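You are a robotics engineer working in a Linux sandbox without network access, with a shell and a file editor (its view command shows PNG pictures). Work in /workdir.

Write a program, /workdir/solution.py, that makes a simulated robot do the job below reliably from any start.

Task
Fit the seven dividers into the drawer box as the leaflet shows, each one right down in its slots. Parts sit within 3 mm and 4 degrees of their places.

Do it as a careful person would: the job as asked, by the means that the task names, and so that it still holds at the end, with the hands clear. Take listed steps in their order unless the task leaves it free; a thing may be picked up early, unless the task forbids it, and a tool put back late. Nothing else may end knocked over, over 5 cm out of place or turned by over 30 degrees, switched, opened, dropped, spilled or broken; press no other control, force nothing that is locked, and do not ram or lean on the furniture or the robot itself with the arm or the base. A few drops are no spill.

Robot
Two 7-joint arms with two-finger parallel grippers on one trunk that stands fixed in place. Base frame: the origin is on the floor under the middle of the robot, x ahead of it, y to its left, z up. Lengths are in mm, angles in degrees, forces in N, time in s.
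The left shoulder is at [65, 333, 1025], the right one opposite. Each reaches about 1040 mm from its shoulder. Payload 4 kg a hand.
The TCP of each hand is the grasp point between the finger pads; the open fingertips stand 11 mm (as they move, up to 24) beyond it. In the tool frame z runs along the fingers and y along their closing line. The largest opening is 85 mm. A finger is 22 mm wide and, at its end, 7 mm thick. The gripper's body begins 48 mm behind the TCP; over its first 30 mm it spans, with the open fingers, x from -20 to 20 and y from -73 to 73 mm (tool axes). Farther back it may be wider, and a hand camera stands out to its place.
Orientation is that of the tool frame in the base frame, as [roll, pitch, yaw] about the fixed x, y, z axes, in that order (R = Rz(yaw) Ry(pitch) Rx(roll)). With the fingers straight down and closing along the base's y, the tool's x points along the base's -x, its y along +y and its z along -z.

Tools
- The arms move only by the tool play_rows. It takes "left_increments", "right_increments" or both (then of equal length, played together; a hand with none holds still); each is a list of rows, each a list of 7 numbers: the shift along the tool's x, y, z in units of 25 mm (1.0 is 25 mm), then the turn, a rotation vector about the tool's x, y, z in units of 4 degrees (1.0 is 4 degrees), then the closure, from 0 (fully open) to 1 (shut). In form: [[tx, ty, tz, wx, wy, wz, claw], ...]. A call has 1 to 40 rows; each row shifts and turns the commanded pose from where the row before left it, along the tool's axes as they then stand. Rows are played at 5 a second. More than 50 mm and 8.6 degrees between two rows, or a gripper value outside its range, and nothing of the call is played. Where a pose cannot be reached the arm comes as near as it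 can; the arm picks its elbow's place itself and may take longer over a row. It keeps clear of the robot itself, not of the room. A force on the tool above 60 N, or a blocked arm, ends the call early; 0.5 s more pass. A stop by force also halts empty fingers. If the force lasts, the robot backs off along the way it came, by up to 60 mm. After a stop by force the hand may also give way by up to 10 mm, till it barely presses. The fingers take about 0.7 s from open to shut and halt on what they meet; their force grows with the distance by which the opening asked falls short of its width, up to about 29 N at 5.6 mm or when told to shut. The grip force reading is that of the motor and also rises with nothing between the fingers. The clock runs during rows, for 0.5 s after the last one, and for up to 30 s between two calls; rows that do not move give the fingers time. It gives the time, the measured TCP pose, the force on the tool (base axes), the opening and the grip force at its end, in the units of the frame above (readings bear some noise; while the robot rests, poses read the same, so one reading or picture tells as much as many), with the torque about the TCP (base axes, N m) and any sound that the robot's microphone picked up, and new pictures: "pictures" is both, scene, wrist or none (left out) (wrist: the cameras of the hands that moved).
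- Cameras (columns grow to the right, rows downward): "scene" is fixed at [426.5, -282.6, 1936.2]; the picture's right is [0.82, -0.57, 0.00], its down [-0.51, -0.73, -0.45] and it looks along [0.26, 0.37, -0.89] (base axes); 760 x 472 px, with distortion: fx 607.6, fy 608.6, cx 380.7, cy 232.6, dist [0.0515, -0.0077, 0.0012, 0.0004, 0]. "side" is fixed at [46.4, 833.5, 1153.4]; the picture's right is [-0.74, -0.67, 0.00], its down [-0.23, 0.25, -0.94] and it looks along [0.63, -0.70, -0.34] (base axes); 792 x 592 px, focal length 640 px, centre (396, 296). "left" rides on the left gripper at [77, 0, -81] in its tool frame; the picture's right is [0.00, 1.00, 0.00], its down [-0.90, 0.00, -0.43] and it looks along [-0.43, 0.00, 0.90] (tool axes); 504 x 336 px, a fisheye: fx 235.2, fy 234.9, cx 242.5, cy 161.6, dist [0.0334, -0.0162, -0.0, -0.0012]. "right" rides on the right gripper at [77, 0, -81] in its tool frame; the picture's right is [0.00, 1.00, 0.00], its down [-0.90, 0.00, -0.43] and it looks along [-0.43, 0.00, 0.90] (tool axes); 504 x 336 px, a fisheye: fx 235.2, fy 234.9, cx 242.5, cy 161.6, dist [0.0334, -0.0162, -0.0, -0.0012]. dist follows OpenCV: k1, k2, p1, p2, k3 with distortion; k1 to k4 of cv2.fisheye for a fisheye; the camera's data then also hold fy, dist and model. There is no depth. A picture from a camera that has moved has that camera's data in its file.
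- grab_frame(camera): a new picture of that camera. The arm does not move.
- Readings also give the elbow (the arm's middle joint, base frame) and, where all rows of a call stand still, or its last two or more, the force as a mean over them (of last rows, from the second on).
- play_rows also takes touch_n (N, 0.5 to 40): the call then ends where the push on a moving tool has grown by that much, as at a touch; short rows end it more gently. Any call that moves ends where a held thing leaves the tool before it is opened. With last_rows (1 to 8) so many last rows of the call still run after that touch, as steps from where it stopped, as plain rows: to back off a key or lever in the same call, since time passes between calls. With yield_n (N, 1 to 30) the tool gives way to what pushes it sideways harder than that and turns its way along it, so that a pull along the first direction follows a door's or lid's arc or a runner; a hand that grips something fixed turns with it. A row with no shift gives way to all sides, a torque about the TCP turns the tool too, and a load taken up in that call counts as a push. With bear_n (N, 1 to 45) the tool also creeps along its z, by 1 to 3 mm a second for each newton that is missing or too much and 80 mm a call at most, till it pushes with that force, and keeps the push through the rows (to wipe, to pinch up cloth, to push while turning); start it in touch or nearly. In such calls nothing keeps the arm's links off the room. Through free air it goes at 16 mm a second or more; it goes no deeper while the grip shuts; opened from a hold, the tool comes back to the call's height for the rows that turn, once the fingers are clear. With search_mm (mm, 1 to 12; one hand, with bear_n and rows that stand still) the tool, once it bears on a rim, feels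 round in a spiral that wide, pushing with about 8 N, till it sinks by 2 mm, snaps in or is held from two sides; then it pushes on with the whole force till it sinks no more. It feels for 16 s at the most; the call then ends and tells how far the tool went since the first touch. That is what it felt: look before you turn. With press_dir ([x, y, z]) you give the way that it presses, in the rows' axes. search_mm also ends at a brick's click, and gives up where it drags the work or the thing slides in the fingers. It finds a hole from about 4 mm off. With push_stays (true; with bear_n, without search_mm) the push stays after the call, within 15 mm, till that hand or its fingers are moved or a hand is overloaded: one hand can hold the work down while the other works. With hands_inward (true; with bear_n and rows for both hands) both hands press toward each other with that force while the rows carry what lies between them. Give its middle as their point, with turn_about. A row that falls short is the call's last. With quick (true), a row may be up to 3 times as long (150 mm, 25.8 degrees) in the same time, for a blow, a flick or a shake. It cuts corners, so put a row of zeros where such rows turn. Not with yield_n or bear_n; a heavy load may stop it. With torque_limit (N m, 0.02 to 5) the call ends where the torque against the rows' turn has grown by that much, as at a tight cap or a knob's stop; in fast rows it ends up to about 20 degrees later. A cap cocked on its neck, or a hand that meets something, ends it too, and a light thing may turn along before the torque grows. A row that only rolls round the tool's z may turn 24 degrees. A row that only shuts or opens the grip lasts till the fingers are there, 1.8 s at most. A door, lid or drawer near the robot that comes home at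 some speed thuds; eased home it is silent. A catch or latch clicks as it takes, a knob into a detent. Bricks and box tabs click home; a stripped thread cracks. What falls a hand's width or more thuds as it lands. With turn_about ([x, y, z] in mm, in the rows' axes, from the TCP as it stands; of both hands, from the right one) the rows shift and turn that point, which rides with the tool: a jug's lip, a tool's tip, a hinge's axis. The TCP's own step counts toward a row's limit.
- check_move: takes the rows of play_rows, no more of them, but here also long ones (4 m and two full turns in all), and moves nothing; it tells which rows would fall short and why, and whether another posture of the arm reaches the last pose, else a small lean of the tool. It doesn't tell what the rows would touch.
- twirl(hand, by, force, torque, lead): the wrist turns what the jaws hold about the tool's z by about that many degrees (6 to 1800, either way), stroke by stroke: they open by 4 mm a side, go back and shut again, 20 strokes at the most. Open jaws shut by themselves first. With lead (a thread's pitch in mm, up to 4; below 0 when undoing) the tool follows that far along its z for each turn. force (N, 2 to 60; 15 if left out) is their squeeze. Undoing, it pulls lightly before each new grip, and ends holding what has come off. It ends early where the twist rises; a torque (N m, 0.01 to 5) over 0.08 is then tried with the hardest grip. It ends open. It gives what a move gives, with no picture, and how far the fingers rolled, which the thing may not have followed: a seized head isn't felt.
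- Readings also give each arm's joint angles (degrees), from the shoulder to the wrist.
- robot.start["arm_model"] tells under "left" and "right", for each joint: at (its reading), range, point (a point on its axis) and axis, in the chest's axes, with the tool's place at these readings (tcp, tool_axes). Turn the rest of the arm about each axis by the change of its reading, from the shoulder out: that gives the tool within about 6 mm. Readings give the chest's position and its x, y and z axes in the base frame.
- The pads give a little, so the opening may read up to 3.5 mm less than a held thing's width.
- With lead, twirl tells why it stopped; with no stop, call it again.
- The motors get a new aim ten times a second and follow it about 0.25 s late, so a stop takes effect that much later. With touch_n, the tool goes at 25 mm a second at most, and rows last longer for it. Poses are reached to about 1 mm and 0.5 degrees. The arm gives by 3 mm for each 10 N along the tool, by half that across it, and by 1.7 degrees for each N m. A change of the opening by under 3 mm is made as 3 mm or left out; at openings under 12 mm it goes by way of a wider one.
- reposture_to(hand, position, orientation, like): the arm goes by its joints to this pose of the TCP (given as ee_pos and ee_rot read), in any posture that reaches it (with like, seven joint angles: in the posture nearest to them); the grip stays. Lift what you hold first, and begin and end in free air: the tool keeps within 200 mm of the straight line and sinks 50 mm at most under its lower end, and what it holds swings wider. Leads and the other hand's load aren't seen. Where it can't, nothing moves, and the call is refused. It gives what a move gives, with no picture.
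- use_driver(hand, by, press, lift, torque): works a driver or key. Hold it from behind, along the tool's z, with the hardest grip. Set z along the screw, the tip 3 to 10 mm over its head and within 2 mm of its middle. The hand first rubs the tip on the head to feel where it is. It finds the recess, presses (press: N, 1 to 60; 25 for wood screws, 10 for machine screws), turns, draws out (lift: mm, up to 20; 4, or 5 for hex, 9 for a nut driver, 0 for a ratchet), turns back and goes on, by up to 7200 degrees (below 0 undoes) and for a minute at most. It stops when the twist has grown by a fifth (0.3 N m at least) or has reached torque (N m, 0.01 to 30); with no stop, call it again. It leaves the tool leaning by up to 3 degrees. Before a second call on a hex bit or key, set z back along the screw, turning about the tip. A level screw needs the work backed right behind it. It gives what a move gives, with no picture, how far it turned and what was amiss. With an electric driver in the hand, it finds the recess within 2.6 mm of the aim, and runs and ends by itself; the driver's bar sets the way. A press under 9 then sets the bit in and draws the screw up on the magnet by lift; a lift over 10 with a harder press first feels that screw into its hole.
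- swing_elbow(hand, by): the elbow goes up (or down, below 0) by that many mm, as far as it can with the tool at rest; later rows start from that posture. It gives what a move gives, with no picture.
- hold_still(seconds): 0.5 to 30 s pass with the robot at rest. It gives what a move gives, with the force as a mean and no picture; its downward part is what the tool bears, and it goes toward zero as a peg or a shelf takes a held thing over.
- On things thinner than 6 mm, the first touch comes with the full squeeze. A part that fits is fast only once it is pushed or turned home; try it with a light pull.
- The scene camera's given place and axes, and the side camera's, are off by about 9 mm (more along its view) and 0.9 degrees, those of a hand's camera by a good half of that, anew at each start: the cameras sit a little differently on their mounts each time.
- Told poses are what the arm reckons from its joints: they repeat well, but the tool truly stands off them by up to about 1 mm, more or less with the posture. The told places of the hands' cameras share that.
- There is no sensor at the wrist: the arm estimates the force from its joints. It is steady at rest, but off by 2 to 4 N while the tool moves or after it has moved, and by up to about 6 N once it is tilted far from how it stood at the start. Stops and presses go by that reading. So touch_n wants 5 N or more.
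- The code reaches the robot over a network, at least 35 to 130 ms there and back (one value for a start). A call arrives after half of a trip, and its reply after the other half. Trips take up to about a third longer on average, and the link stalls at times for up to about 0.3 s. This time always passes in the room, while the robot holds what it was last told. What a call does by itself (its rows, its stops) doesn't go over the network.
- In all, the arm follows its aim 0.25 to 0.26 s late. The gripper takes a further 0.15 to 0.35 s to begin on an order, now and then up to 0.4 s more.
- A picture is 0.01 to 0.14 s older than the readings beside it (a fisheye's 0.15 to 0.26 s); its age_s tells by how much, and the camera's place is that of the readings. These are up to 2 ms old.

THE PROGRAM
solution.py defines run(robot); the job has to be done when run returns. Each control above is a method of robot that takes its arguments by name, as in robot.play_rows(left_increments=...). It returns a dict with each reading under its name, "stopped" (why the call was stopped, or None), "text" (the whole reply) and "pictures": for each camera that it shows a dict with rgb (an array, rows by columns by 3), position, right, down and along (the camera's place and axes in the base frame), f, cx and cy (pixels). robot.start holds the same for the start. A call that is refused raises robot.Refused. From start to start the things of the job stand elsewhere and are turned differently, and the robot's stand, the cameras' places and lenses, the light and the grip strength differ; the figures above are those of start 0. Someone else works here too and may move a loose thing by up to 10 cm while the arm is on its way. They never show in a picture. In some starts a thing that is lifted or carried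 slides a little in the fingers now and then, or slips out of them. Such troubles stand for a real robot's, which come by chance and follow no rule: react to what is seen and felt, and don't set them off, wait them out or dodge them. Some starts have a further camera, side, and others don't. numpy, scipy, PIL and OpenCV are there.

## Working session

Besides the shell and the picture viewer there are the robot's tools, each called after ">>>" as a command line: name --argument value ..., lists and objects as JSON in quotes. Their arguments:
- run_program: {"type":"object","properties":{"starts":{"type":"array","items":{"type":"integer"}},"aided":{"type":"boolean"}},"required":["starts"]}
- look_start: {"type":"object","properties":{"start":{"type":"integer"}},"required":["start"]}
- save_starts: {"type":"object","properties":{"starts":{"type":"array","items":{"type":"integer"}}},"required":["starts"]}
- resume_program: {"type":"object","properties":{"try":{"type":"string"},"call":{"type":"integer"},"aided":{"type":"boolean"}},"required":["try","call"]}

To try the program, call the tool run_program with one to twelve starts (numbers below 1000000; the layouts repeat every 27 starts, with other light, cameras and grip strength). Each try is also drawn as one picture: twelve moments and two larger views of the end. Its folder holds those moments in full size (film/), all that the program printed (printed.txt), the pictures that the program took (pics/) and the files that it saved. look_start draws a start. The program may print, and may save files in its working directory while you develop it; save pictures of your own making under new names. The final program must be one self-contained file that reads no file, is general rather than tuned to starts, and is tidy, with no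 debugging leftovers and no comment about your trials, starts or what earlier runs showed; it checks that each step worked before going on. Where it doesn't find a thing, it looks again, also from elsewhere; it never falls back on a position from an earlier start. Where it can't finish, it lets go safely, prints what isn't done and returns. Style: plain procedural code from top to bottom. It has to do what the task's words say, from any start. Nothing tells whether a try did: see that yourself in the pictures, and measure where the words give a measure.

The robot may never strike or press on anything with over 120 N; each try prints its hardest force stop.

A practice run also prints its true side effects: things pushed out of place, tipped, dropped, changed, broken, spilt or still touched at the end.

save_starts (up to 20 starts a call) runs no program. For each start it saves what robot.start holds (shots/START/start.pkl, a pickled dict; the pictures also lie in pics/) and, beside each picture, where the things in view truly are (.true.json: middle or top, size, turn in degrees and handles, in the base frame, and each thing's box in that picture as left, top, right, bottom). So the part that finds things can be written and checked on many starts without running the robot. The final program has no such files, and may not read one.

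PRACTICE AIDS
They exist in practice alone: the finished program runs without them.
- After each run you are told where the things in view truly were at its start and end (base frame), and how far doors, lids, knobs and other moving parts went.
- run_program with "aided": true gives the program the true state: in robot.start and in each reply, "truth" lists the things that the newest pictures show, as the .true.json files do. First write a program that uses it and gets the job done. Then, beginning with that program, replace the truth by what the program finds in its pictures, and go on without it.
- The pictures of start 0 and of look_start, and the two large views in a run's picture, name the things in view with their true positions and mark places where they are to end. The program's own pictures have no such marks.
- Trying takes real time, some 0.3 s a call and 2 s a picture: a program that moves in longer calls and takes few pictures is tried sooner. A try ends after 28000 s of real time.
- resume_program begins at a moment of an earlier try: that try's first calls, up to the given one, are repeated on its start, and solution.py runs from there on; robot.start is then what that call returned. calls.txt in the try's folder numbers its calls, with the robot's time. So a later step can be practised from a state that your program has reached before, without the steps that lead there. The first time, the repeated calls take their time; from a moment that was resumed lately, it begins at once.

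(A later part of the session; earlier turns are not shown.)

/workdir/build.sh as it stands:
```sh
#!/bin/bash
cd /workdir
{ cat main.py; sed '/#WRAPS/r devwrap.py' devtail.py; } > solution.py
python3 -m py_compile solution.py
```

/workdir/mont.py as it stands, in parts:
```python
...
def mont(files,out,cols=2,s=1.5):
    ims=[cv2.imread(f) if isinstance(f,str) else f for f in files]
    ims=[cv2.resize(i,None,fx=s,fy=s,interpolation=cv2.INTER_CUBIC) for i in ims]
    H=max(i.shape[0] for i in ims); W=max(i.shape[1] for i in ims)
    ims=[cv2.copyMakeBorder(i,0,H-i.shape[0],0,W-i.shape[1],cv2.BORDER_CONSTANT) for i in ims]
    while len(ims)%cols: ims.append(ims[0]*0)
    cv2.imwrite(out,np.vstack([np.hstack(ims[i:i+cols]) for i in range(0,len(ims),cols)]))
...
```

```bash
cd /workdir && sed -n 420,900p main.py
```

```text
                        J[:, 6 * k + j] = np.sum(pull * apply(change, points), 1) * 1e4
                    node["T"] = kept
                weight = clear / (1 + (miss / (0.3 * reach)) ** 2) / (0.6 * reach) ** 2
                H, g = H + J.T @ (J * weight[:, None]), g - J.T @ (weight * miss)
                misses.append((thing, (clear > 0) & (np.abs(miss) < 0.9)))
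            x += np.linalg.solve(H, g)
            for k, (node, _) in enumerate(free):
                node["T"] = priors[k] @ twist(x[6 * k:6 * k + 6])
    for target in targets:
        good = np.concatenate([[]] + [m for thing, m in misses if thing is target])
        target["agree"] = good.sum() / max(len(good), 12)
    return min(target["agree"] for target in targets)


# ---------------------------------------------------------------- finding things on the table

CELL = 4.0
MAP_X, MAP_Y = np.arange(400, 1120, CELL), np.arange(-400, 850, CELL)


def ramp(value, low, high):
    return np.clip((value - low) / (high - low), 0, 1)


def tones(shot):
    """Per pixel: brightness, red over green and green over blue, relative to the table top."""
    if "tones" not in shot:
        log = np.log(cv2.GaussianBlur(shot["picture"]["rgb"].astype(np.float32), (0, 0), 0.7) + 4)
        image = np.stack([log[..., 1], log[..., 0] - log[..., 1], log[..., 1] - log[..., 2]], -1)
        grey = image[(np.abs(image[..., 1]) < 0.2) & (np.abs(image[..., 2]) < 0.18) & (image[..., 0] > 4.4)]
        shot["tones"] = image - (np.median(grey, 0) if len(grey) > 500 else [5, 0, 0])
    return shot["tones"]


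def from_above(shot, image, z, hidden_by):
    """The image laid onto the level z of the map; NaN where that is out of sight."""
    x, y = np.meshgrid(MAP_X, MAP_Y, indexing="ij")
    q = apply(inv(where(shot["eye"], shot)), np.c_[x.ravel(), y.ravel(), np.full(x.size, z)])
    uv = pixels(shot["picture"], q)
    values = sample(image, uv)
    hidden = cast(unit(q), scenery(shot, hidden_by))[0] < norm(q, axis=1) + 1
    values[hidden | ~in_picture(shot["picture"], uv)] = np.nan
    return values.reshape(x.shape + (-1,))


def colour_maps(shots, z, hidden_by):
    """How surely each cell at the level z looks like wood, light or dark wood, green or holder."""
    layers = []
    for shot in shots:
        bright, red, yellow = np.moveaxis(tones(shot), -1, 0)
        wood = ramp(red + yellow, 0.14, 0.3) * ramp(red - yellow, 0.25, 0.12)
        dark = ramp(red - yellow, -0.12, -0.03) * ramp(bright, -0.1, -0.35)
        green = ramp(red, -0.05, -0.15) * ramp(bright, -0.3, -0.55)
        comb = ramp(bright, -0.35, -0.65) * ramp(red + yellow, 0.45, 0.3)
        layers.append(from_above(shot, np.stack([wood, wood * (1 - dark), wood * dark, green, comb], -1), z, hidden_by))
    layers = np.array(layers)
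    mean = np.nansum(layers, 0) / np.maximum(np.isfinite(layers).sum(0), 1)
    mean[..., 0] = (mean[..., 0] + np.nan_to_num(np.fmin.reduce(layers[..., 0], 0))) / 2
    mean = cv2.GaussianBlur(mean.astype(np.float32), (0, 0), 0.7)
    return dict(zip(("wood", "light", "dark", "green", "comb"), np.moveaxis(mean, -1, 0)))


def line(a, b, step=12):
    return np.linspace(a, b, int(norm(np.subtract(b, a)) / step) + 2)


def ring(x0, x1, half):
    corners = [(x0, -half), (x1, -half), (x1, half), (x0, half), (x0, -half)]
    return np.vstack([line(a, b, 20) for a, b in zip(corners, corners[1:])])


def search(shots, probes, hidden_by=(), near=None):
    """Best pose on the table for probes (points, height, colour, weight), and its score."""
    maps = {z: colour_maps(shots, TABLE + z, list(hidden_by)) for z in {p[1] for p in probes}}
    padded = {(z, colour): np.pad(maps[z][colour], 60) for _, z, colour, _ in probes}
    allowed = True if near is None else np.hypot(MAP_X[:, None] - near[0], MAP_Y - near[1]) < near[2]
    best, pose = -np.inf, None
    for yaw in range(-180, 180, 3):
        score, turn = np.zeros((len(MAP_X), len(MAP_Y)), np.float32), frame(rz=yaw)[:2, :2]
        for points, z, colour, weight in probes:
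            total = np.zeros_like(score)
            for i, j in np.rint(points @ turn.T / CELL).astype(int) + 60:
                total += padded[z, colour][i:i + len(MAP_X), j:j + len(MAP_Y)]
            score += total * (weight / len(points))
        score = np.where(allowed, score, -np.inf)
        if score.max() > best:
            i, j = np.unravel_index(score.argmax(), score.shape)
            best, pose = score.max(), frame((MAP_X[i], MAP_Y[j], TABLE), rz=yaw)
    return pose, best / sum(max(p[3], 0) for p in probes)


def box_probes():
    return [(ring(-156, 156, 116), RIM, "wood", 1), (ring(-172, 172, 132), RIM, "wood", -1),
            (line((171, -130), (171, 130)), 80, "green", 0.6)]


def holder_probes(holder):
    probes, top = [], 12 + HEIGHT
    for part in carried_by(holder):
        h, y = part["length"] / 2, part["slot"]
        spine = line((4 - h, y), (h - 4, y))
        ends = np.array([(s * (h + d), y) for s in (-1, 1) for d in (8, 16)])
        probes += [(spine, top - 2, part["wood"], 1), (spine, top - 25, "wood", 1), (ends, top - 2, "wood", -0.7),
                   (np.vstack([spine + (0, 16), spine - (0, 16)]), top - 2, "wood", -1)]
    half = holder["shape"]["limits"][0, 1, 1]
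    return probes + [(ring(-25, 25, half - 8), 26, "comb", 1)]


def check_direction(part, shots):
    """Turn the model end for end if the notches show where they would then be."""
    contrast = []
    for sign in (1, -1):
        steps = [0.0]
        for shot in shots:
            T, scene = seen_from(shot, part), scenery(shot)
            face = np.sign(inv(T)[1, 3]) * THICK / 2
            heights = (12, 17, 21) if part["up"] else (-3, -6, -12, -18)
            q = [apply(T, [(sign * x + dx, face, z) for x in part["notches"] for z in heights]) for dx in (-8, 0, 8)]
            uv = [pixels(shot["picture"], p) for p in q]
            shown = in_picture(shot["picture"], uv[1])
            for p in q:
                shown &= cast(unit(p), scene)[0] > norm(p, axis=1) - 1
            a, b, c = (sample(tones(shot), u[shown]) * [1, 2, 2] for u in uv)
            steps += list(np.minimum(norm(b - a, axis=1), norm(b - c, axis=1)))
        contrast.append(np.mean(steps))
    if contrast[1] > 2 * contrast[0] + 0.04:
        part["T"] = part["T"] @ frame(rz=180)
    return contrast


def fit_box(shots, reaches=(8, 5, 3, 2, 1.5)):
    return fit(shots, [S["box"]], [(S["box"], (15, 15, 0.3, 0.03, 0.03, 3))], reaches) > 0.6


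def fit_holder(holder, shots):
    parts = carried_by(holder)
    fit(shots, parts, [(holder, (10, 10, 0.2, 0, 0, 3))], (8, 6, 4))
    return fit(shots, parts, [(holder, (1, 2, 0.2, 0, 0, 1))] + [(p, (3, 0.3, 0, 1, 0, 0.3)) for p in parts], (4, 3, 2, 1.5))


def overview(shift=0):
    """Three pictures from high up that cover the part of the table within reach."""
    y = S["shoulder"]["left"][1]
    return [look_from(hand_pose((x + shift, y + dy, TABLE + 280), 0, 35)) for x, dy in ((690, -100), (690, 170), (640, -380))]


def calibrate(first):
    """Learn how the camera sits on the hand, from pictures of the box from several sides."""
    box, eye, shots = S["box"], S["eye"]["left"], [first]
    free = [(box, (10, 10, 2, 0.1, 0.1, 2)), (eye, (5, 5, 5, 0.6, 0.6, 0.6))]
    for dx, dy, yaw, tilt in ((40, 0, 0, 35), (-60, 30, 90, 20), (-30, 0, 0, 5), (-60, -30, -90, 20)):
        pose = hand_pose(box["T"][:3, 3] + (dx, dy, 180), yaw, tilt)
        while slack(pose) < 30:
            pose[:2, 3] += 10 * unit(S["shoulder"]["left"][:2] - pose[:2, 3])
        shots.append(look_from(pose))
        fit(shots, [box], free, (12, 8, 5, 3))
    return fit(shots, [box], free, (3, 2, 1.5)) > 0.6


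def survey():
    """Find the box, the holders and the free room on the table."""
    box = S["box"]
    for shift in (0, -60, 40):
        shots = overview(shift)
        for holder in S["holders"]:
            holder["T"] = None
        box["T"] = search(shots, box_probes())[0]
        fit_box(shots, (10, 8, 5, 3))
        if not S.get("calibrated"):
            S["calibrated"] = calibrate(shots[0])
            if not S["calibrated"]:
                S["eye"]["left"]["T"] = MOUNT
                continue
        if not fit_box(shots):
            continue
        found = True
        for holder in sorted(S["holders"], key=lambda h: -sum(p["length"] for p in carried_by(h))):
            if carried_by(holder):
                known = [box] + [p for p in S["parts"] if where(p) is not None]
                holder["T"] = search(shots, holder_probes(holder), known)[0]
                close = [look_from(holder_view(holder, side)) for side in (40, -40)]
                found &= fit_holder(holder, close) > 0.5
                for part in carried_by(holder):
                    check_direction(part, close)
        if found:
            map_table(shots)
            return True
    return False


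def holder_view(holder, side):
    middle = apply(holder["T"], (0, side, 170))
    outward = middle[:2] - S["shoulder"]["left"][:2]
    pose = hand_pose(middle, 0.5 * np.degrees(np.arctan2(outward[1], outward[0])), 33)
    while slack(pose) < 30:
        pose[:2, 3] -= 10 * unit(outward)
    return pose


def map_table(shots):
    """Keep, for each cell, the distance to the table's edge and to whatever else stands on it."""
    known, plain, busy = [S["box"]] + S["holders"] + S["parts"], False, False
    for shot in shots:
        image = tones(shot)
        ink = cv2.morphologyEx(image[..., 0].astype(np.float32), cv2.MORPH_BLACKHAT, np.ones((5, 5), np.uint8))
        odd = (np.hypot(image[..., 1], image[..., 2]) > 0.22) | (image[..., 0] < -1.0) | (ink > 0.25)
        cells = from_above(shot, odd[..., None].astype(float), TABLE, known)[..., 0]
        sure = ~ndimage.binary_dilation(np.isnan(cells), iterations=3)
        plain, busy = plain | (cells < 0.1), busy | (sure & (cells > 0.5))
    labels, _ = ndimage.label(ndimage.binary_opening(plain, iterations=3))
    sizes = np.bincount(labels.ravel())
    cells = np.argwhere((labels > 0) & (sizes[labels] > 0.15 * sizes[1:].max()))
    top = cv2.fillConvexPoly(np.zeros(plain.shape, np.uint8), cv2.convexHull(cells[:, ::-1].astype(np.int32)), 1)
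    S["edge"] = CELL * ndimage.distance_transform_edt(top)
    busy = ndimage.binary_opening(busy & (S["edge"] > 20), np.ones((2, 2)))
    S["clutter"] = CELL * ndimage.distance_transform_edt(~busy) - 32


# ---------------------------------------------------------------- bringing the box within reach

def grasps(part):
    """Ways to take the divider by its faces from above: (pose in its frame, how awkward it is)."""
    ways = []
    for side in (1, -1):
        for tilt in range(0, 46, 5):
            spot = (part["spot"] - side * 11 * np.sin(np.radians(tilt)), 0, HEIGHT / 2 - 2 + tilt / 5)
            ways.append((hand_pose(spot, 90 - 90 * side, tilt), abs(tilt - 25) / 10))
    return ways


def strain(room):
    return np.where(room < 12, 1000 + 12 - room, np.maximum(45 - room, 0) ** 2 / 100)


def grasp_costs(part, boxes):
    """Cost of each grasp for each pose of the box; over 1000 where the arm cannot do it."""
    costs, lift = [], frame((0, 0, CARRY - TABLE - 55))
    for grasp, awkward in grasps(part):
        pick, seat = where(part) @ grasp, part["seat"] @ grasp
        room = min(slack(pick), slack(lift @ pick)), np.minimum(slack(boxes @ seat), slack(boxes @ (lift @ seat)))
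        costs.append(awkward + strain(room[0]) / 2 + strain(room[1]))
    return np.array(costs)


def look_up(field, points):
    i = np.clip(np.rint((points[..., 0] - MAP_X[0]) / CELL).astype(int), 0, len(MAP_X) - 1)
    j = np.clip(np.rint((points[..., 1] - MAP_Y[0]) / CELL).astype(int), 0, len(MAP_Y) - 1)
    return field[i, j]


def free_room():
    """For each cell, the distance to the nearest thing other than the box."""
    taken = np.zeros(S["clutter"].shape, bool)
    for thing in S["holders"] + [p for p in S["parts"] if p["on"] is not S["box"] and not isinstance(p["on"], str)]:
        if where(thing) is not None:
            points = apply(where(thing), thing["shape"]["points"])
            cells = np.rint((points[:, 1::-1] - [MAP_Y[0], MAP_X[0]]) / CELL).astype(np.int32)
            taken |= cv2.fillConvexPoly(np.zeros(taken.shape, np.uint8), cv2.convexHull(cells), 1) > 0
    signed = ndimage.distance_transform_edt(~taken) - ndimage.distance_transform_edt(taken)
    return np.minimum(S["clutter"], CELL * signed)


def plan_box(parts):
    """Poses that slide the box, clear of other things, to where these dividers can all be fitted."""
    steps = np.arange(-200, 101, 10), np.arange(-120, 121, 10), np.arange(0, 360, 5)
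    dx, dy, turn = (g.ravel() for g in np.meshgrid(*steps, indexing="ij"))
    boxes = np.tile(np.eye(4), (len(dx), 1, 1))
    boxes[:, :3, :3] = Rotation.from_euler("z", (heading(S["box"]["T"]) + turn)[:, None], degrees=True).as_matrix()
    boxes[:, :3, 3] = S["box"]["T"][:3, 3] + np.c_[dx, dy, 0 * dx]
    room, clearance = free_room(), np.inf
    for point in np.vstack([ring(-162, 162, 122), line((180, -135), (180, 135)), [(162, 135), (162, -135), (206, 0)]]):
        clearance = np.minimum(clearance, look_up(room, boxes[:, :2, :2] @ point + boxes[:, :2, 3]))
    support = look_up(S["edge"], boxes[:, :2, 3])
    toll = 1 + np.maximum(30 - clearance, 0) ** 2 / 30 + np.maximum(120 - support, 0) ** 2 / 100
    toll += 300 * (clearance < 4) + 1e4 * (support < 75)
    index = np.arange(len(dx)).reshape([len(s) for s in steps])
    links = []
    for way in np.ndindex(3, 3, 3):
        way = np.array(way) - 1
        if tuple(way) > (0, 0, 0):
            a, b = index.ravel(), np.roll(index, -way, (0, 1, 2)).ravel()
            inside = (np.abs(dx[a] - dx[b]) < 11) & (np.abs(dy[a] - dy[b]) < 11)
            links.append((a[inside], b[inside], (norm(way * [10, 10, 14]) * (toll[a] + toll[b]) / 2)[inside]))
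    a, b, length = (np.concatenate(column) for column in zip(*links))
    start = np.nonzero((dx == 0) & (dy == 0) & (turn == 0))[0][0]
    graph = sparse.csr_matrix((length, (a, b)), (len(dx), len(dx)))
    effort, before = dijkstra(graph, directed=False, indices=start, return_predecessors=True)
    cost = effort / 60 + 2 * (effort > 0) + np.maximum(35 - clearance, 0) / 5 + np.maximum(150 - support, 0) / 4
    for part in parts:
        cost += grasp_costs(part, boxes).min(0)
    path = [cost.argmin()]
    while path[-1] != start:
        path.append(before[path[-1]])
    path = np.array(path[::-1])
    track = np.c_[dx[path], dy[path], np.unwrap(turn[path], period=360)].astype(float)
    track[1:-1] = (track[:-2] + track[1:-1] + track[2:]) / 3
    return [frame((x, y, 0)) @ S["box"]["T"] @ frame(rz=t) for x, y, t in track]


def wall_grasps():
    """Ways to pinch a wall of the box between its slots: (pose in the box's frame, thickness)."""
    spots = [(x, y, RIM, 0, 12) for x in (-45, 15, 72, -115) for y in (116, -116)]
    spots += [(-156, y, RIM, 90, 12) for y in (-7, 70, -78)] + [(171, y, 88, 90, 18) for y in (45, -45)]
    return [(frame((x, y, z), rz=along + flip) @ hand_pose((-11 * np.sin(np.radians(tilt)), 0, tilt / 4 - 6), 0, tilt), thick)
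            for x, y, z, along, thick in spots for flip in (0, 180) for tilt in (10, 20, 30)]


def drag_box(path):
    """Pinch a wall and slide the box along the path, as far as this hold reaches and the box follows."""
    box, room, choices = S["box"], free_room(), []
    for grasp, thick in wall_grasps():
        poses = np.array(path) @ grasp
        fine = np.minimum(slack(poses), look_up(room, poses[:, :2, 3]) - 15)
        fine[0] = min(fine[0], slack(raised(poses[0], CARRY - poses[0, 2, 3])), look_up(room, poses[0, :2, 3]) - 30)
        count = np.argmin(np.r_[fine > 12, False])
        if count > 1:
            choices.append((count + min(fine[:count].min(), 40) / 20 - norm(grasp[:2, 3]) / 30, count, grasp, thick))
    if not choices:
        return False
    _, count, grasp, thick = max(choices, key=lambda c: c[0])
    S["closure"]["left"] = 1 - (thick + 20) / 85
    before = box["T"]
    if not fit_box([look_from(raised(box["T"] @ grasp, 70))]) or box_gap(before) > 6:
        return False
    held = move(box["T"] @ grasp, step=8, touch_n=12) and abs(grip(0) - thick) < 4
    done = 1
    while held and done < count:
        leg = path[done:min(done + 4, count)]
        poses = [a @ twist(s * untwist(inv(a) @ b)) @ grasp for a, b in zip(path[done - 1:], leg) for s in (1 / 3, 2 / 3, 1)]
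        held = play(poses, picture=True, touch_n=25)
        box["T"], done = leg[-1] if held else flat(tool_pose() @ inv(grasp), box["T"][2, 3]), done + len(leg)
        held = fit_box([take_shot()]) and held
        if box_gap(leg[-1]) > 12:
            break
    grip(thick + 20)
    move(raised(S["aim"]["left"], 50), step=15, rest=0)
    return fit_box([look_from(box_view())]) and held


def flat(T, z):
    return frame((T[0, 3], T[1, 3], z), rz=heading(T))


def box_gap(pose):
    """How far the box's corners are from where this pose has them."""
    corners = [(x, y, 0) for x in (-162, 180) for y in (-130, 130)]
    return norm(apply(S["box"]["T"], corners) - apply(pose, corners), axis=1).max()


def box_view(dx=0, dy=0):
    pose = hand_pose(S["box"]["T"][:3, 3] + (dx - 10, dy, 175), 0, 25)
    while slack(pose) < 30:
        pose[:2, 3] += 10 * unit(S["shoulder"]["left"][:2] - pose[:2, 3])
    return pose


def bring_box(parts):
    for _ in range(8):
        now = sum(grasp_costs(part, S["box"]["T"]).min() for part in parts)
        path = plan_box(parts)
        if len(path) < 2 or now < 4 + sum(grasp_costs(part, path[-1]).min() for part in parts):
            return True
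        if not drag_box(path):
            return False
    return False


# ---------------------------------------------------------------- fitting a divider

def squared(T):
    """A pose in the hand as the flat pads leave it: midway between them and parallel to them."""
    side = 0 if T[1, 1] < 0 else 180
    along = T[:3, 0] * (1 if side == 0 else -1)
    return frame((T[0, 3], 0, T[2, 3]), ry=np.degrees(np.arctan2(-along[2], along[0]))) @ frame(rx=180) @ frame(rz=side)


def pick(part):
    """Take the divider out of its holder."""
    holder, costs = part["on"], grasp_costs(part, S["box"]["T"])
    if costs.min() > 1000:
        return False
    grasp = grasps(part)[costs.argmin()][0]
    S["closure"]["left"] = 1 - 26 / 85
    for _ in range(2):
        before = where(part)
        fit_holder(holder, [look_from(raised(before @ grasp, 65))])
        if norm(where(part)[:3, 3] - before[:3, 3]) < 4:
            break
    if part["agree"] < 0.5:
        return False
    if not move(flat(where(part), where(part)[2, 3]) @ grasp, step=8, touch_n=10) or abs(grip(0) - THICK) > 2.5:
        grip(26)
        return False
    part["T"], part["on"] = squared(inv(tool_pose()) @ where(part)), "left"
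    return move(raised(S["aim"]["left"], 25), step=6, rest=0)


def seat_error(part):
    """The divider's pose relative to its seat."""
    return untwist(inv(S["box"]["T"] @ part["seat"]) @ where(part))


def hand_over_seat(part, height, aside=(0, 0, 0)):
    return S["box"]["T"] @ part["seat"] @ frame((aside[0], aside[1], height), rz=aside[2]) @ inv(part["T"])


def sight(part):
    """Measure the box and the held divider in one picture."""
    shot = take_shot()
    found = fit_box([shot])
    return fit([shot], [part], [(part, (2, 0.5, 1, 0.2, 1, 0.3))]) > 0.5 and found


def settle(goal, part):
    """Nudge the hand till the divider's ends are over their aim; the joints stick a little."""
    ends = apply(part["T"], [(s * part["length"] / 2, 0, -HEIGHT / 2) for s in (-1, 1)])
    for _ in range(6):
        if norm((apply(tool_pose(), ends) - apply(goal, ends))[:, :2], axis=1).max() < 0.7:
            return
        play([S["aim"]["left"] @ twist(0.7 * untwist(inv(tool_pose()) @ goal))])


def insert(part):
    """Lower the held divider into its slots, right down to the floor."""
    depth = RIM - FLOOR
    for _ in range(4):
        travel(hand_over_seat(part, depth + 12), picture=True)
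        if not sight(part):
            return False
        move(hand_over_seat(part, depth + 3), step=5)
        settle(hand_over_seat(part, depth + 3), part)
        move(raised(S["aim"]["left"], -13), step=4, touch_n=8, picture=True)
        sight(part)
        move(raised(S["aim"]["left"], -seat_error(part)[2] - 3), step=5, touch_n=12, picture=True)
        sight(part)
        if seat_error(part)[2] < 2:
            return True
    return False


def release(part):
    part["T"], part["on"] = part["seat"], S["box"]
    play([tool_pose()], rest=0)
    grip(20)
    move(raised(S["aim"]["left"], 40), step=10, rest=0)


def inspect(parts):
    """Measure how the fitted dividers sit; returns those that are not down in their slots."""
    shots = [look_from(box_view(dx, dy)) for dx, dy in ((30, 60), (-30, -60))]
    fit_box(shots)
    fit(shots, parts, [(p, (2, 1, 3, 1, 1.5, 0.5)) for p in parts], (4, 3, 2, 1.5))
    return [p for p in parts if p["agree"] < 0.5 or norm(seat_error(p)[:3]) > 2]


def run(robot):
    set_up(robot)
    unwind(hand_pose((400, -520, TABLE + 330), 0, 0), "right")
    unwind(hand_pose((600, 300, TABLE + 300), 0, 20), "left")
    if not survey():
        print("Not done: the box and the dividers were not found.")
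        return
    for part in S["parts"]:
        for _ in range(3):
            if bring_box([p for p in S["parts"] if p["on"] is not S["box"]]) and pick(part):
                break
            survey()
        if part["on"] != "left" or not insert(part):
            print("Not done:", part["name"])
            return
        release(part)
    print("Not down:", [p["name"] for p in inspect(S["parts"])])
    travel(hand_pose((560, 300, TABLE + 300), 0, 20))
```

```bash
cd /workdir && cat devtail.py devwrap.py; cat mont.py; ls runs; cat shots/0/pics/*scene.true.json | head -120
```

```text
# ---- dev hooks
import time as _time, pickle as _pickle, traceback as _tb
np.set_printoptions(precision=1, suppress=True, linewidth=220)
_LOG = open("log.txt", "w"); _N = [0, 0]
def _log(*a):
    print("%d|%.0f|" % (_N[0], S["reply"]["t"]), *a, file=_LOG, flush=True)
def _nm(t):
    return t.get("name", "box" if t is S["box"] else "holder")[:11] if "shape" in t else "eye"
def _overlay(shot, targets):
    s = 2; im = cv2.resize(shot["picture"]["rgb"][..., ::-1], None, fx=s, fy=s, interpolation=cv2.INTER_CUBIC)
    scene = scenery(shot)
    for t in targets:
        P, uv, n, step = outline(shot, t, scene)
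        if not len(P): continue
        at, w = find_edges(shot, uv, n, step, 1.5)
        for p, ww, rr in zip(uv, w, norm(at - uv, axis=1)):
            c = (255, 0, 0) if ww == 0 else (0, 200, 0) if rr < .45 else (0, 255, 255) if rr < .9 else (0, 0, 255)
            cv2.circle(im, tuple(int(round(x * 16)) for x in (p + .5) * s - .5), 18, c, -1, cv2.LINE_AA, 4)
    return im
_fit = fit
def fit(shots, targets, free, reaches=(5, 3, 2, 1.5)):
    before = [t["T"] for t, _ in free]
    r = _fit(shots, targets, free, reaches)
    if reaches[-1] <= 2:
        _N[1] += 1
        cv2.imwrite("fit%03d.jpg" % _N[1], _overlay(shots[-1], targets), [1, 88])
        _log("fit#%d" % _N[1], " ".join("%s %.2f" % (_nm(t), t["agree"]) for t in targets), "|", " ".join("%s" % untwist(inv(b) @ t["T"]) for b, (t, _) in zip(before, free)))
    return r
def _wrap(name, show=lambda r, *a, **k: r):
    f = globals()[name]
    def g(*a, **k):
        r = f(*a, **k)
        _log(name, a[0]["name"] if a and isinstance(a[0], dict) and "name" in a[0] else "", show(r, *a, **k))
        return r
    globals()[name] = g
def _xy(T): return np.array([T[0, 3], T[1, 3], heading(T)])
#WRAPS
_run = run
def run(robot):
    class Spy:
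        Refused = robot.Refused; start = robot.start
        def __getattr__(self, name):
            def call(**k):
                r = getattr(robot, name)(**k); _N[0] += 1
                if r.get("stopped"): _log("STOP", r["stopped"], r.get("left_ee_pos"), r.get("left_contact_force"))
                snd = [l for l in r.get("text", "").split("\n") if "sound" in l or "heard" in l]
                if snd: _log("SOUND", snd)
                if "truth" in r and r.get("pictures"):
                    for t in r["truth"]:
                        key = (t["name"], tuple(t["centre"]), t["yaw"], t["tilt"])
                        if key not in _SEEN:
                            _SEEN.add(key); _log("   truth", *key)
                return r
            return call
    _SEEN = set()
    try: _run(Spy())
    finally: _log("end cpu %.0f" % _time.process_time())
_wrap("search", lambda r, *a, **k: (_xy(r[0]), round(float(r[1]), 2)))
_wrap("check_direction", lambda r, *a: np.round(r, 2).tolist())
_wrap("plan_box", lambda r, *a: (len(r), _xy(r[0]), _xy(r[-1])))
_wrap("drag_box", lambda r, *a: (r, _xy(S["box"]["T"])))
_wrap("map_table", lambda r, *a: cv2.imwrite("map%d.png" % _N[0], np.dstack([np.clip(S["edge"], 0, 255), np.clip(free_room() * 4, 0, 255), 255 * (free_room() <= 0)]).astype(np.uint8)[::-1, ::-1]))
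_wrap("pick", lambda r, p: (r, attitude(tool_pose()), np.round(S["reply"]["left_joint angles"]), opening()))
_wrap("sight", lambda r, p: (r, seat_error(p), S["reply"]["left_contact_force"], np.round(S["reply"]["left_joint angles"])))
_wrap("settle", lambda r, g, p: seat_error(p))
_wrap("insert"); _wrap("survey")
_wrap("inspect", lambda r, ps: "".join("\n      %s %s %.2f" % (_nm(p), seat_error(p), p["agree"]) for p in ps))
import cv2,sys,numpy as np
def mont(files,out,cols=2,s=1.5):
    ims=[cv2.imread(f) if isinstance(f,str) else f for f in files]
    ims=[cv2.resize(i,None,fx=s,fy=s,interpolation=cv2.INTER_CUBIC) for i in ims]
    H=max(i.shape[0] for i in ims); W=max(i.shape[1] for i in ims)
    ims=[cv2.copyMakeBorder(i,0,H-i.shape[0],0,W-i.shape[1],cv2.BORDER_CONSTANT) for i in ims]
    while len(ims)%cols: ims.append(ims[0]*0)
    cv2.imwrite(out,np.vstack([np.hstack(ims[i:i+cols]) for i in range(0,len(ims),cols)]))
if __name__=='__main__':
    d=sys.argv[1]
    mont([f'{d}/pics/{x}.png' for x in sys.argv[4:]],'v/a.png',int(sys.argv[2]),float(sys.argv[3]))
003_start0
004_start0
005_start0
006_start0
007_start1
007_start10
007_start12
007_start13
007_start17
007_start19
007_start20
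007_start22
007_start25
007_start26
007_start3
007_start6
{"time_s": 0.0, "things": [{"name": "drawer box", "centre": [741.0, 253.0, 760.0], "size": [366.0, 270.0, 80.0], "yaw": -147.0, "tilt": 0, "foot_top_z": [720.0, 800.0], "box": [265, 130, 437, 306]}, {"name": "dark long divider", "centre": [730.0, 510.0, 755.0], "size": [309.0, 6.0, 47.0], "yaw": -6.0, "tilt": 0, "foot_top_z": [732.0, 779.0], "box": [227, 105, 350, 172]}, {"name": "light long divider", "centre": [734.0, 552.0, 755.0], "size": [309.0, 6.0, 47.0], "yaw": -6.0, "tilt": 0, "foot_top_z": [732.0, 779.0], "box": [220, 93, 342, 158]}, {"name": "cross divider", "centre": [735.0, -33.0, 755.0], "size": [229.0, 6.0, 47.0], "yaw": 8.0, "tilt": 0, "foot_top_z": [732.0, 779.0], "box": [390, 280, 475, 362]}, {"name": "cross divider", "centre": [747.0, -116.0, 755.0], "size": [229.0, 6.0, 47.0], "yaw": 8.0, "tilt": 0, "foot_top_z": [732.0, 779.0], "box": [420, 308, 505, 394]}, {"name": "bridge divider", "centre": [738.0, 594.0, 755.0], "size": [105.0, 6.0, 47.0], "yaw": -6.0, "tilt": 0, "foot_top_z": [732.0, 779.0], "box": [253, 97, 297, 128]}, {"name": "dark short divider", "centre": [753.0, -157.0, 755.0], "size": [84.0, 6.0, 47.0], "yaw": 8.0, "tilt": 0, "foot_top_z": [732.0, 779.0], "box": [462, 348, 497, 384]}, {"name": "light short divider", "centre": [741.0, -74.0, 755.0], "size": [99.0, 6.0, 47.0], "yaw": 8.0, "tilt": 0, "foot_top_z": [732.0, 779.0], "box": [428, 314, 467, 355]}]}
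```

```bash
cd /workdir && ./build.sh && ls -la solution.py
```

```text
-rw-r--r-- 1 agent agent 44481 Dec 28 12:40 solution.py
```

>>> run_program --starts '[3]' --aided true

```text
start 3: the program ran to its end; ended at 109 s after 25 calls; force stops 0; side effects: div long b is still touched; picture: runs/008_start3/film.png
truly, at the start (base frame, mm): drawer box middle [742.0, 245.0, 760.0], turned -75.0 degrees; dark long divider middle [746.0, 499.0, 755.0], turned -3.0 degrees; light long divider middle [749.0, 541.0, 755.0], turned -3.0 degrees; cross divider middle [695.0, -28.0, 755.0], turned -5.0 degrees; cross divider middle [687.0, -112.0, 755.0], turned -5.0 degrees; bridge divider middle [751.0, 582.0, 755.0], turned -3.0 degrees; dark short divider middle [683.0, -153.0, 755.0], turned -5.0 degrees; light short divider middle [691.0, -70.0, 755.0], turned -5.0 degrees; wide divider holder middle [689.0, -91.0, 733.0], turned -95.0 degrees
truly, at the end (base frame, mm): drawer box middle [742.0, 245.0, 760.0], turned -75.0 degrees; dark long divider middle [746.0, 499.0, 755.0], turned -3.0 degrees; light long divider middle [765.0, 274.0, 808.0], turned -75.0 degrees; cross divider middle [695.0, -28.0, 755.0], turned -5.0 degrees; cross divider middle [687.0, -112.0, 755.0], turned -5.0 degrees; bridge divider middle [751.0, 582.0, 755.0], turned -3.0 degrees; dark short divider middle [683.0, -153.0, 755.0], turned -5.0 degrees; light short divider middle [691.0, -70.0, 755.0], turned -5.0 degrees; narrow divider holder middle [749.0, 541.0, 733.0], turned -93.0 degrees; drawer leaflet middle [1144.0, 330.0, 853.0], turned -103.0 degrees; wide divider holder middle [689.0, -91.0, 733.0], turned -95.0 degrees
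Not done: light long divider
```

```bash
cd /workdir/runs/008_start3 && cat log.txt; ls . pics; cat calls.txt | cut -c1-200
```

```text
7|25|    truth drawer box (742.0, 245.0, 760.0) -75.0 0
7|25|    truth dark long divider (746.0, 499.0, 755.0) -3.0 0
7|25|    truth light long divider (749.0, 541.0, 755.0) -3.0 0
7|25|    truth cross divider (695.0, -28.0, 755.0) -5.0 0
7|25|    truth cross divider (687.0, -112.0, 755.0) -5.0 0
7|25|    truth bridge divider (751.0, 582.0, 755.0) -3.0 0
7|25|    truth dark short divider (683.0, -153.0, 755.0) -5.0 0
7|25|    truth light short divider (691.0, -70.0, 755.0) -5.0 0
7|25|    truth narrow divider holder (749.0, 541.0, 733.0) -93.0 0
7|25|    truth wide divider holder (689.0, -91.0, 733.0) -95.0 0
9|36| search  (array([744., 264., -75.]), 0.81)
10|36|    truth drawer leaflet (1144.0, 330.0, 853.0) -103.0 0
13|60| fit#1 box 0.94 | [ 0.  -0.   0.2  0.   0.  -0. ] [ 0.1  0.1 -0.2  0.  -0.  -0. ]
13|60| fit#2 box 0.89 | [-0.4  0.4 -0.   0.  -0.  -0. ]
13|60| search  (array([752., 540.,  -3.]), 0.71)
15|73| fit#3 light long  0.91 dark long d 0.78 bridge divi 0.94 | [-0. -0. -0.  0.  0.  0.] [-0.4  0.   0.   0.1  0.   0. ] [ 0.6 -0.1  0.   0.1  0.  -0. ] [-0.3  0.1  0.  -0.   0.   0. ]
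15|73| check_direction light long divider [0.24, 0.04]
15|73| check_direction dark long divider [0.23, 0.04]
15|73| check_direction bridge divider [0.39, 0.39]
15|73| search  (array([688., -88.,  -6.]), 0.69)
17|82| fit#4 first cross 0.92 second cros 0.93 light short 0.96 dark short  0.95 | [-0.1  0.1 -0.   0.   0.  -0. ] [-0.6  0.6  0.   1.7  0.   0.1] [-0.7 -0.1  0.   0.3  0.   0. ] [-0.  -0.3  0.  -0.7  0.  -0. ] [ 0.5 -0.3  0.   0.1  0.  -0.1]
17|82| check_direction first cross divider [0.25, 0.09]
17|82| check_direction second cross divider [0.48, 0.08]
17|82| check_direction light short divider [0.31, 0.07]
17|82| check_direction dark short divider [0.46, 0.08]
17|82| map_table  True
17|82| survey  True
17|82| plan_box  (1, array([737.8, 265.5, -74.9]), array([737.8, 265.5, -74.9]))
19|93| fit#5 light long  0.86 dark long d 0.91 bridge divi 0.88 | [ 0.1 -0.1 -0.1  0.   0.   0.1] [ 1.3  0.   0.  -0.   0.   0. ] [-0.7 -0.1  0.   0.2 -0.  -0. ] [0.2 0.  0.  0.1 0.  0. ]
22|101| pick light long divider (True, array([ -2.9,   0.1, -25. ]), array([-25.,  56.,  -8.,  69.,  -7.,  33.,  30.]), 6.0)
25|108|    truth light long divider (765.0, 274.0, 808.0) -75.0 2
25|109| fit#6 box 0.90 | [-0.2 -0.4  0.3 -0.  -0.   0. ]
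25|109| fit#7 light long  0.38 | [-0.2 -0.2 -0.   0.   0.7  0. ]
25|109| sight light long divider (np.False_, array([-0.1, -0.1, 62.3, -0.1,  0.5, -0.1]), [-0.2, 0.3, -1.8], array([-14.,  66., -28.,  43.,   1.,  68.,  78.]))
25|109| insert light long divider False
25|109| end cpu 14
.:
calls.txt
film
film.png
fit001.jpg
fit002.jpg
fit003.jpg
fit004.jpg
fit005.jpg
fit006.jpg
fit007.jpg
log.txt
map17.png
pics
printed.txt
solution.py

pics:
000_left.json
000_left.png
000_right.json
000_right.png
000_scene.json
000_scene.png
000_side.json
000_side.png
009_left.json
009_left.png
011_left.json
011_left.png
012_left.json
012_left.png
014_left.json
014_left.png
016_left.json
016_left.png
018_left.json
018_left.png
020_left.json
020_left.png
022_left.json
022_left.png
024_left.json
024_left.png
025_left.json
025_left.png
027_left.json
027_left.png
030_left.json
030_left.png
038_left.json
038_left.png
1 8.6 s play_rows
2 10.8 s play_rows
3 12.2 s reposture_to
4 21.0 s play_rows
5 23.2 s play_rows
6 24.8 s reposture_to
7 26.8 s play_rows
8 30.2 s play_rows
9 36.1 s play_rows
10 41.3 s play_rows
11 47.4 s play_rows
12 53.8 s play_rows
13 60.5 s play_rows
14 70.8 s play_rows
15 72.6 s play_rows
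16 80.7 s play_rows
17 82.5 s play_rows
18 91.5 s play_rows
19 92.7 s play_rows
20 97.2 s play_rows
21 99.2 s play_rows
22 101.2 s play_rows
23 103.2 s play_rows
24 107.5 s play_rows
25 108.9 s play_rows
```

View /workdir/runs/008_start3/film.png

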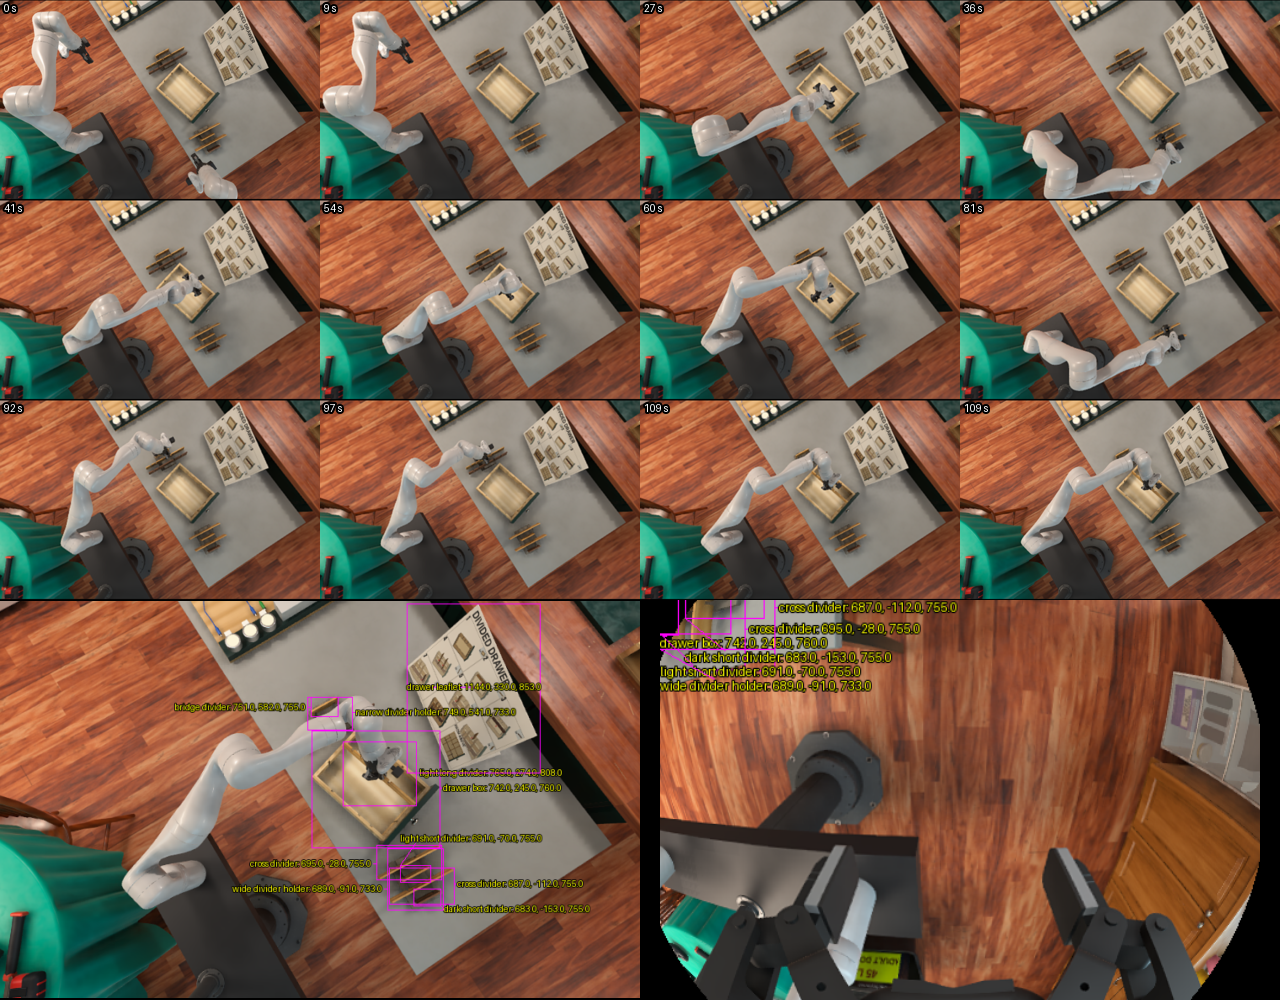

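```bash
cd /workdir && python3 -c "
from mont import mont
d='runs/008_start3/'
mont([d+'fit005.jpg',d+'fit007.jpg'],'v/a.png',1,1.2)"
```

```text
(no output)
```

View /workdir/v/a.png

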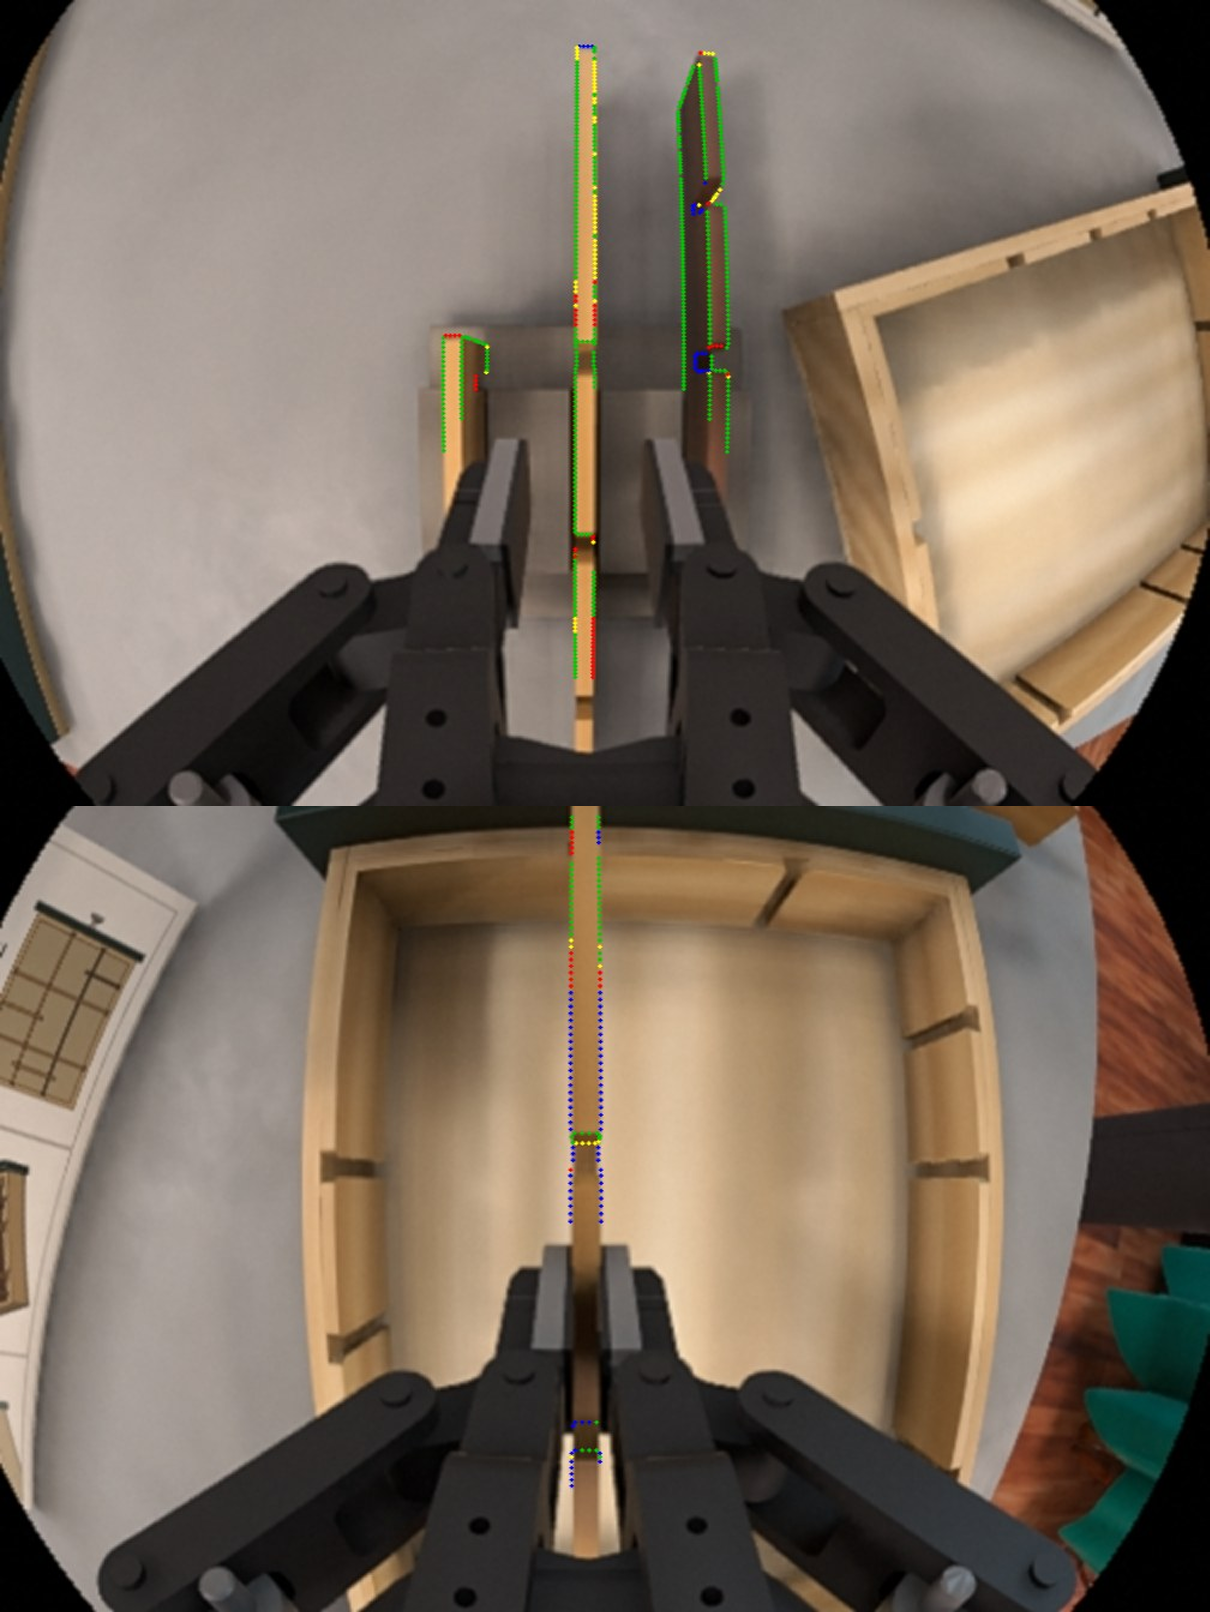

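```bash
cd /workdir && cat > solution.py <<'EOF'
import numpy as np
def run(robot):
    def show(tag, r):
        g = robot.grab_frame(camera="left")
        t = [x for x in g.get("truth", []) if x["name"] == "light long divider"]
        print(tag, r["t"], r["left_ee_pos"], r["left_ee_rot"], r["left_gripper_width"], r["left_gripper_force"], [(x["centre"], x["tilt"], x["foot_top_z"]) for x in t])
    show("start", robot.start)
    up = np.array([np.sin(np.radians(25)), 0, -np.cos(np.radians(25))])
    r = robot.play_rows(left_increments=[[*(up * 0.2), 0, 0, 0, 1]] * 5 + [[0] * 6 + [1]] * 2); show("up25", r)
    r = robot.hold_still(seconds=10); show("hold", r)
    r = robot.play_rows(left_increments=[[*(up * 0.4), 0, 0, 0, 1]] * 7 + [[0] * 6 + [1]] * 2); show("up70", r)
    r = robot.hold_still(seconds=10); show("hold", r)
    r = robot.play_rows(left_increments=[[0, 1, 0, 0, 0, 0, 1]] * 5 + [[0] * 6 + [1]] * 2); show("side", r)
    r = robot.play_rows(left_increments=[[0, -1, 0, 0, 0, 0, 1]] * 5 + [[0] * 6 + [1]] * 2); show("back", r)
    r = robot.hold_still(seconds=20); show("hold", r)
EOF
```

```text
(no output)
```

>>> resume_program --try "runs/008_start3" --call 21 --aided true

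```text
start 3: the program ran to its end; ended at 151 s after 15 calls; force stops 0; side effects: div long b is still touched; picture: runs/009_start3/film.png
truly, at the start (base frame, mm): drawer box middle [742.0, 245.0, 760.0], turned -75.0 degrees; dark long divider middle [746.0, 499.0, 755.0], turned -3.0 degrees; light long divider middle [749.0, 541.0, 755.0], turned -3.0 degrees; cross divider middle [695.0, -28.0, 755.0], turned -5.0 degrees; cross divider middle [687.0, -112.0, 755.0], turned -5.0 degrees; bridge divider middle [751.0, 582.0, 755.0], turned -3.0 degrees; dark short divider middle [683.0, -153.0, 755.0], turned -5.0 degrees; light short divider middle [691.0, -70.0, 755.0], turned -5.0 degrees; wide divider holder middle [689.0, -91.0, 733.0], turned -95.0 degrees
truly, at the end (base frame, mm): drawer box middle [742.0, 245.0, 760.0], turned -75.0 degrees; dark long divider middle [746.0, 499.0, 755.0], turned -3.0 degrees; light long divider middle [749.0, 541.0, 846.0], turned -3.0 degrees; cross divider middle [695.0, -28.0, 755.0], turned -5.0 degrees; cross divider middle [687.0, -112.0, 755.0], turned -5.0 degrees; bridge divider middle [751.0, 582.0, 755.0], turned -3.0 degrees; dark short divider middle [683.0, -153.0, 755.0], turned -5.0 degrees; light short divider middle [691.0, -70.0, 755.0], turned -5.0 degrees; narrow divider holder middle [749.0, 541.0, 733.0], turned -93.0 degrees; drawer leaflet middle [1144.0, 330.0, 853.0], turned -103.0 degrees
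start 99.2 [757.2, 540.2, 781.8] [-179.9, -25.0, -2.9] 6.0 39.0 [([749.0, 541.0, 755.0], 0, [732.0, 779.0])]
up25 101.4 [757.1, 540.8, 806.4] [-179.9, -25.0, -2.9] 6.0 38.2 [([749.0, 541.0, 780.0], 0, [756.0, 803.0])]
hold 112.1 [757.1, 540.8, 806.4] [-179.9, -25.0, -2.9] 6.0 38.0 [([749.0, 541.0, 780.0], 0, [757.0, 804.0])]
up70 114.7 [756.7, 540.7, 876.6] [-179.9, -25.0, -2.9] 6.0 38.7 [([748.0, 541.0, 850.0], 0, [827.0, 874.0])]
hold 125.4 [756.7, 540.7, 876.6] [-179.9, -25.0, -2.9] 6.0 38.8 [([748.0, 541.0, 850.0], 0, [827.0, 874.0])]
side 127.6 [750.1, 415.6, 876.9] [-179.9, -25.1, -2.9] 6.0 38.4 [([742.0, 416.0, 850.0], 0, [827.0, 874.0])]
back 129.8 [756.7, 540.2, 876.6] [-179.9, -25.0, -2.9] 6.0 38.2 [([748.0, 541.0, 845.0], 1, [818.0, 873.0])]
hold 150.5 [756.8, 540.1, 876.8] [-179.9, -25.0, -2.9] 6.0 38.6 [([749.0, 541.0, 846.0], 1, [818.0, 873.0])]
```

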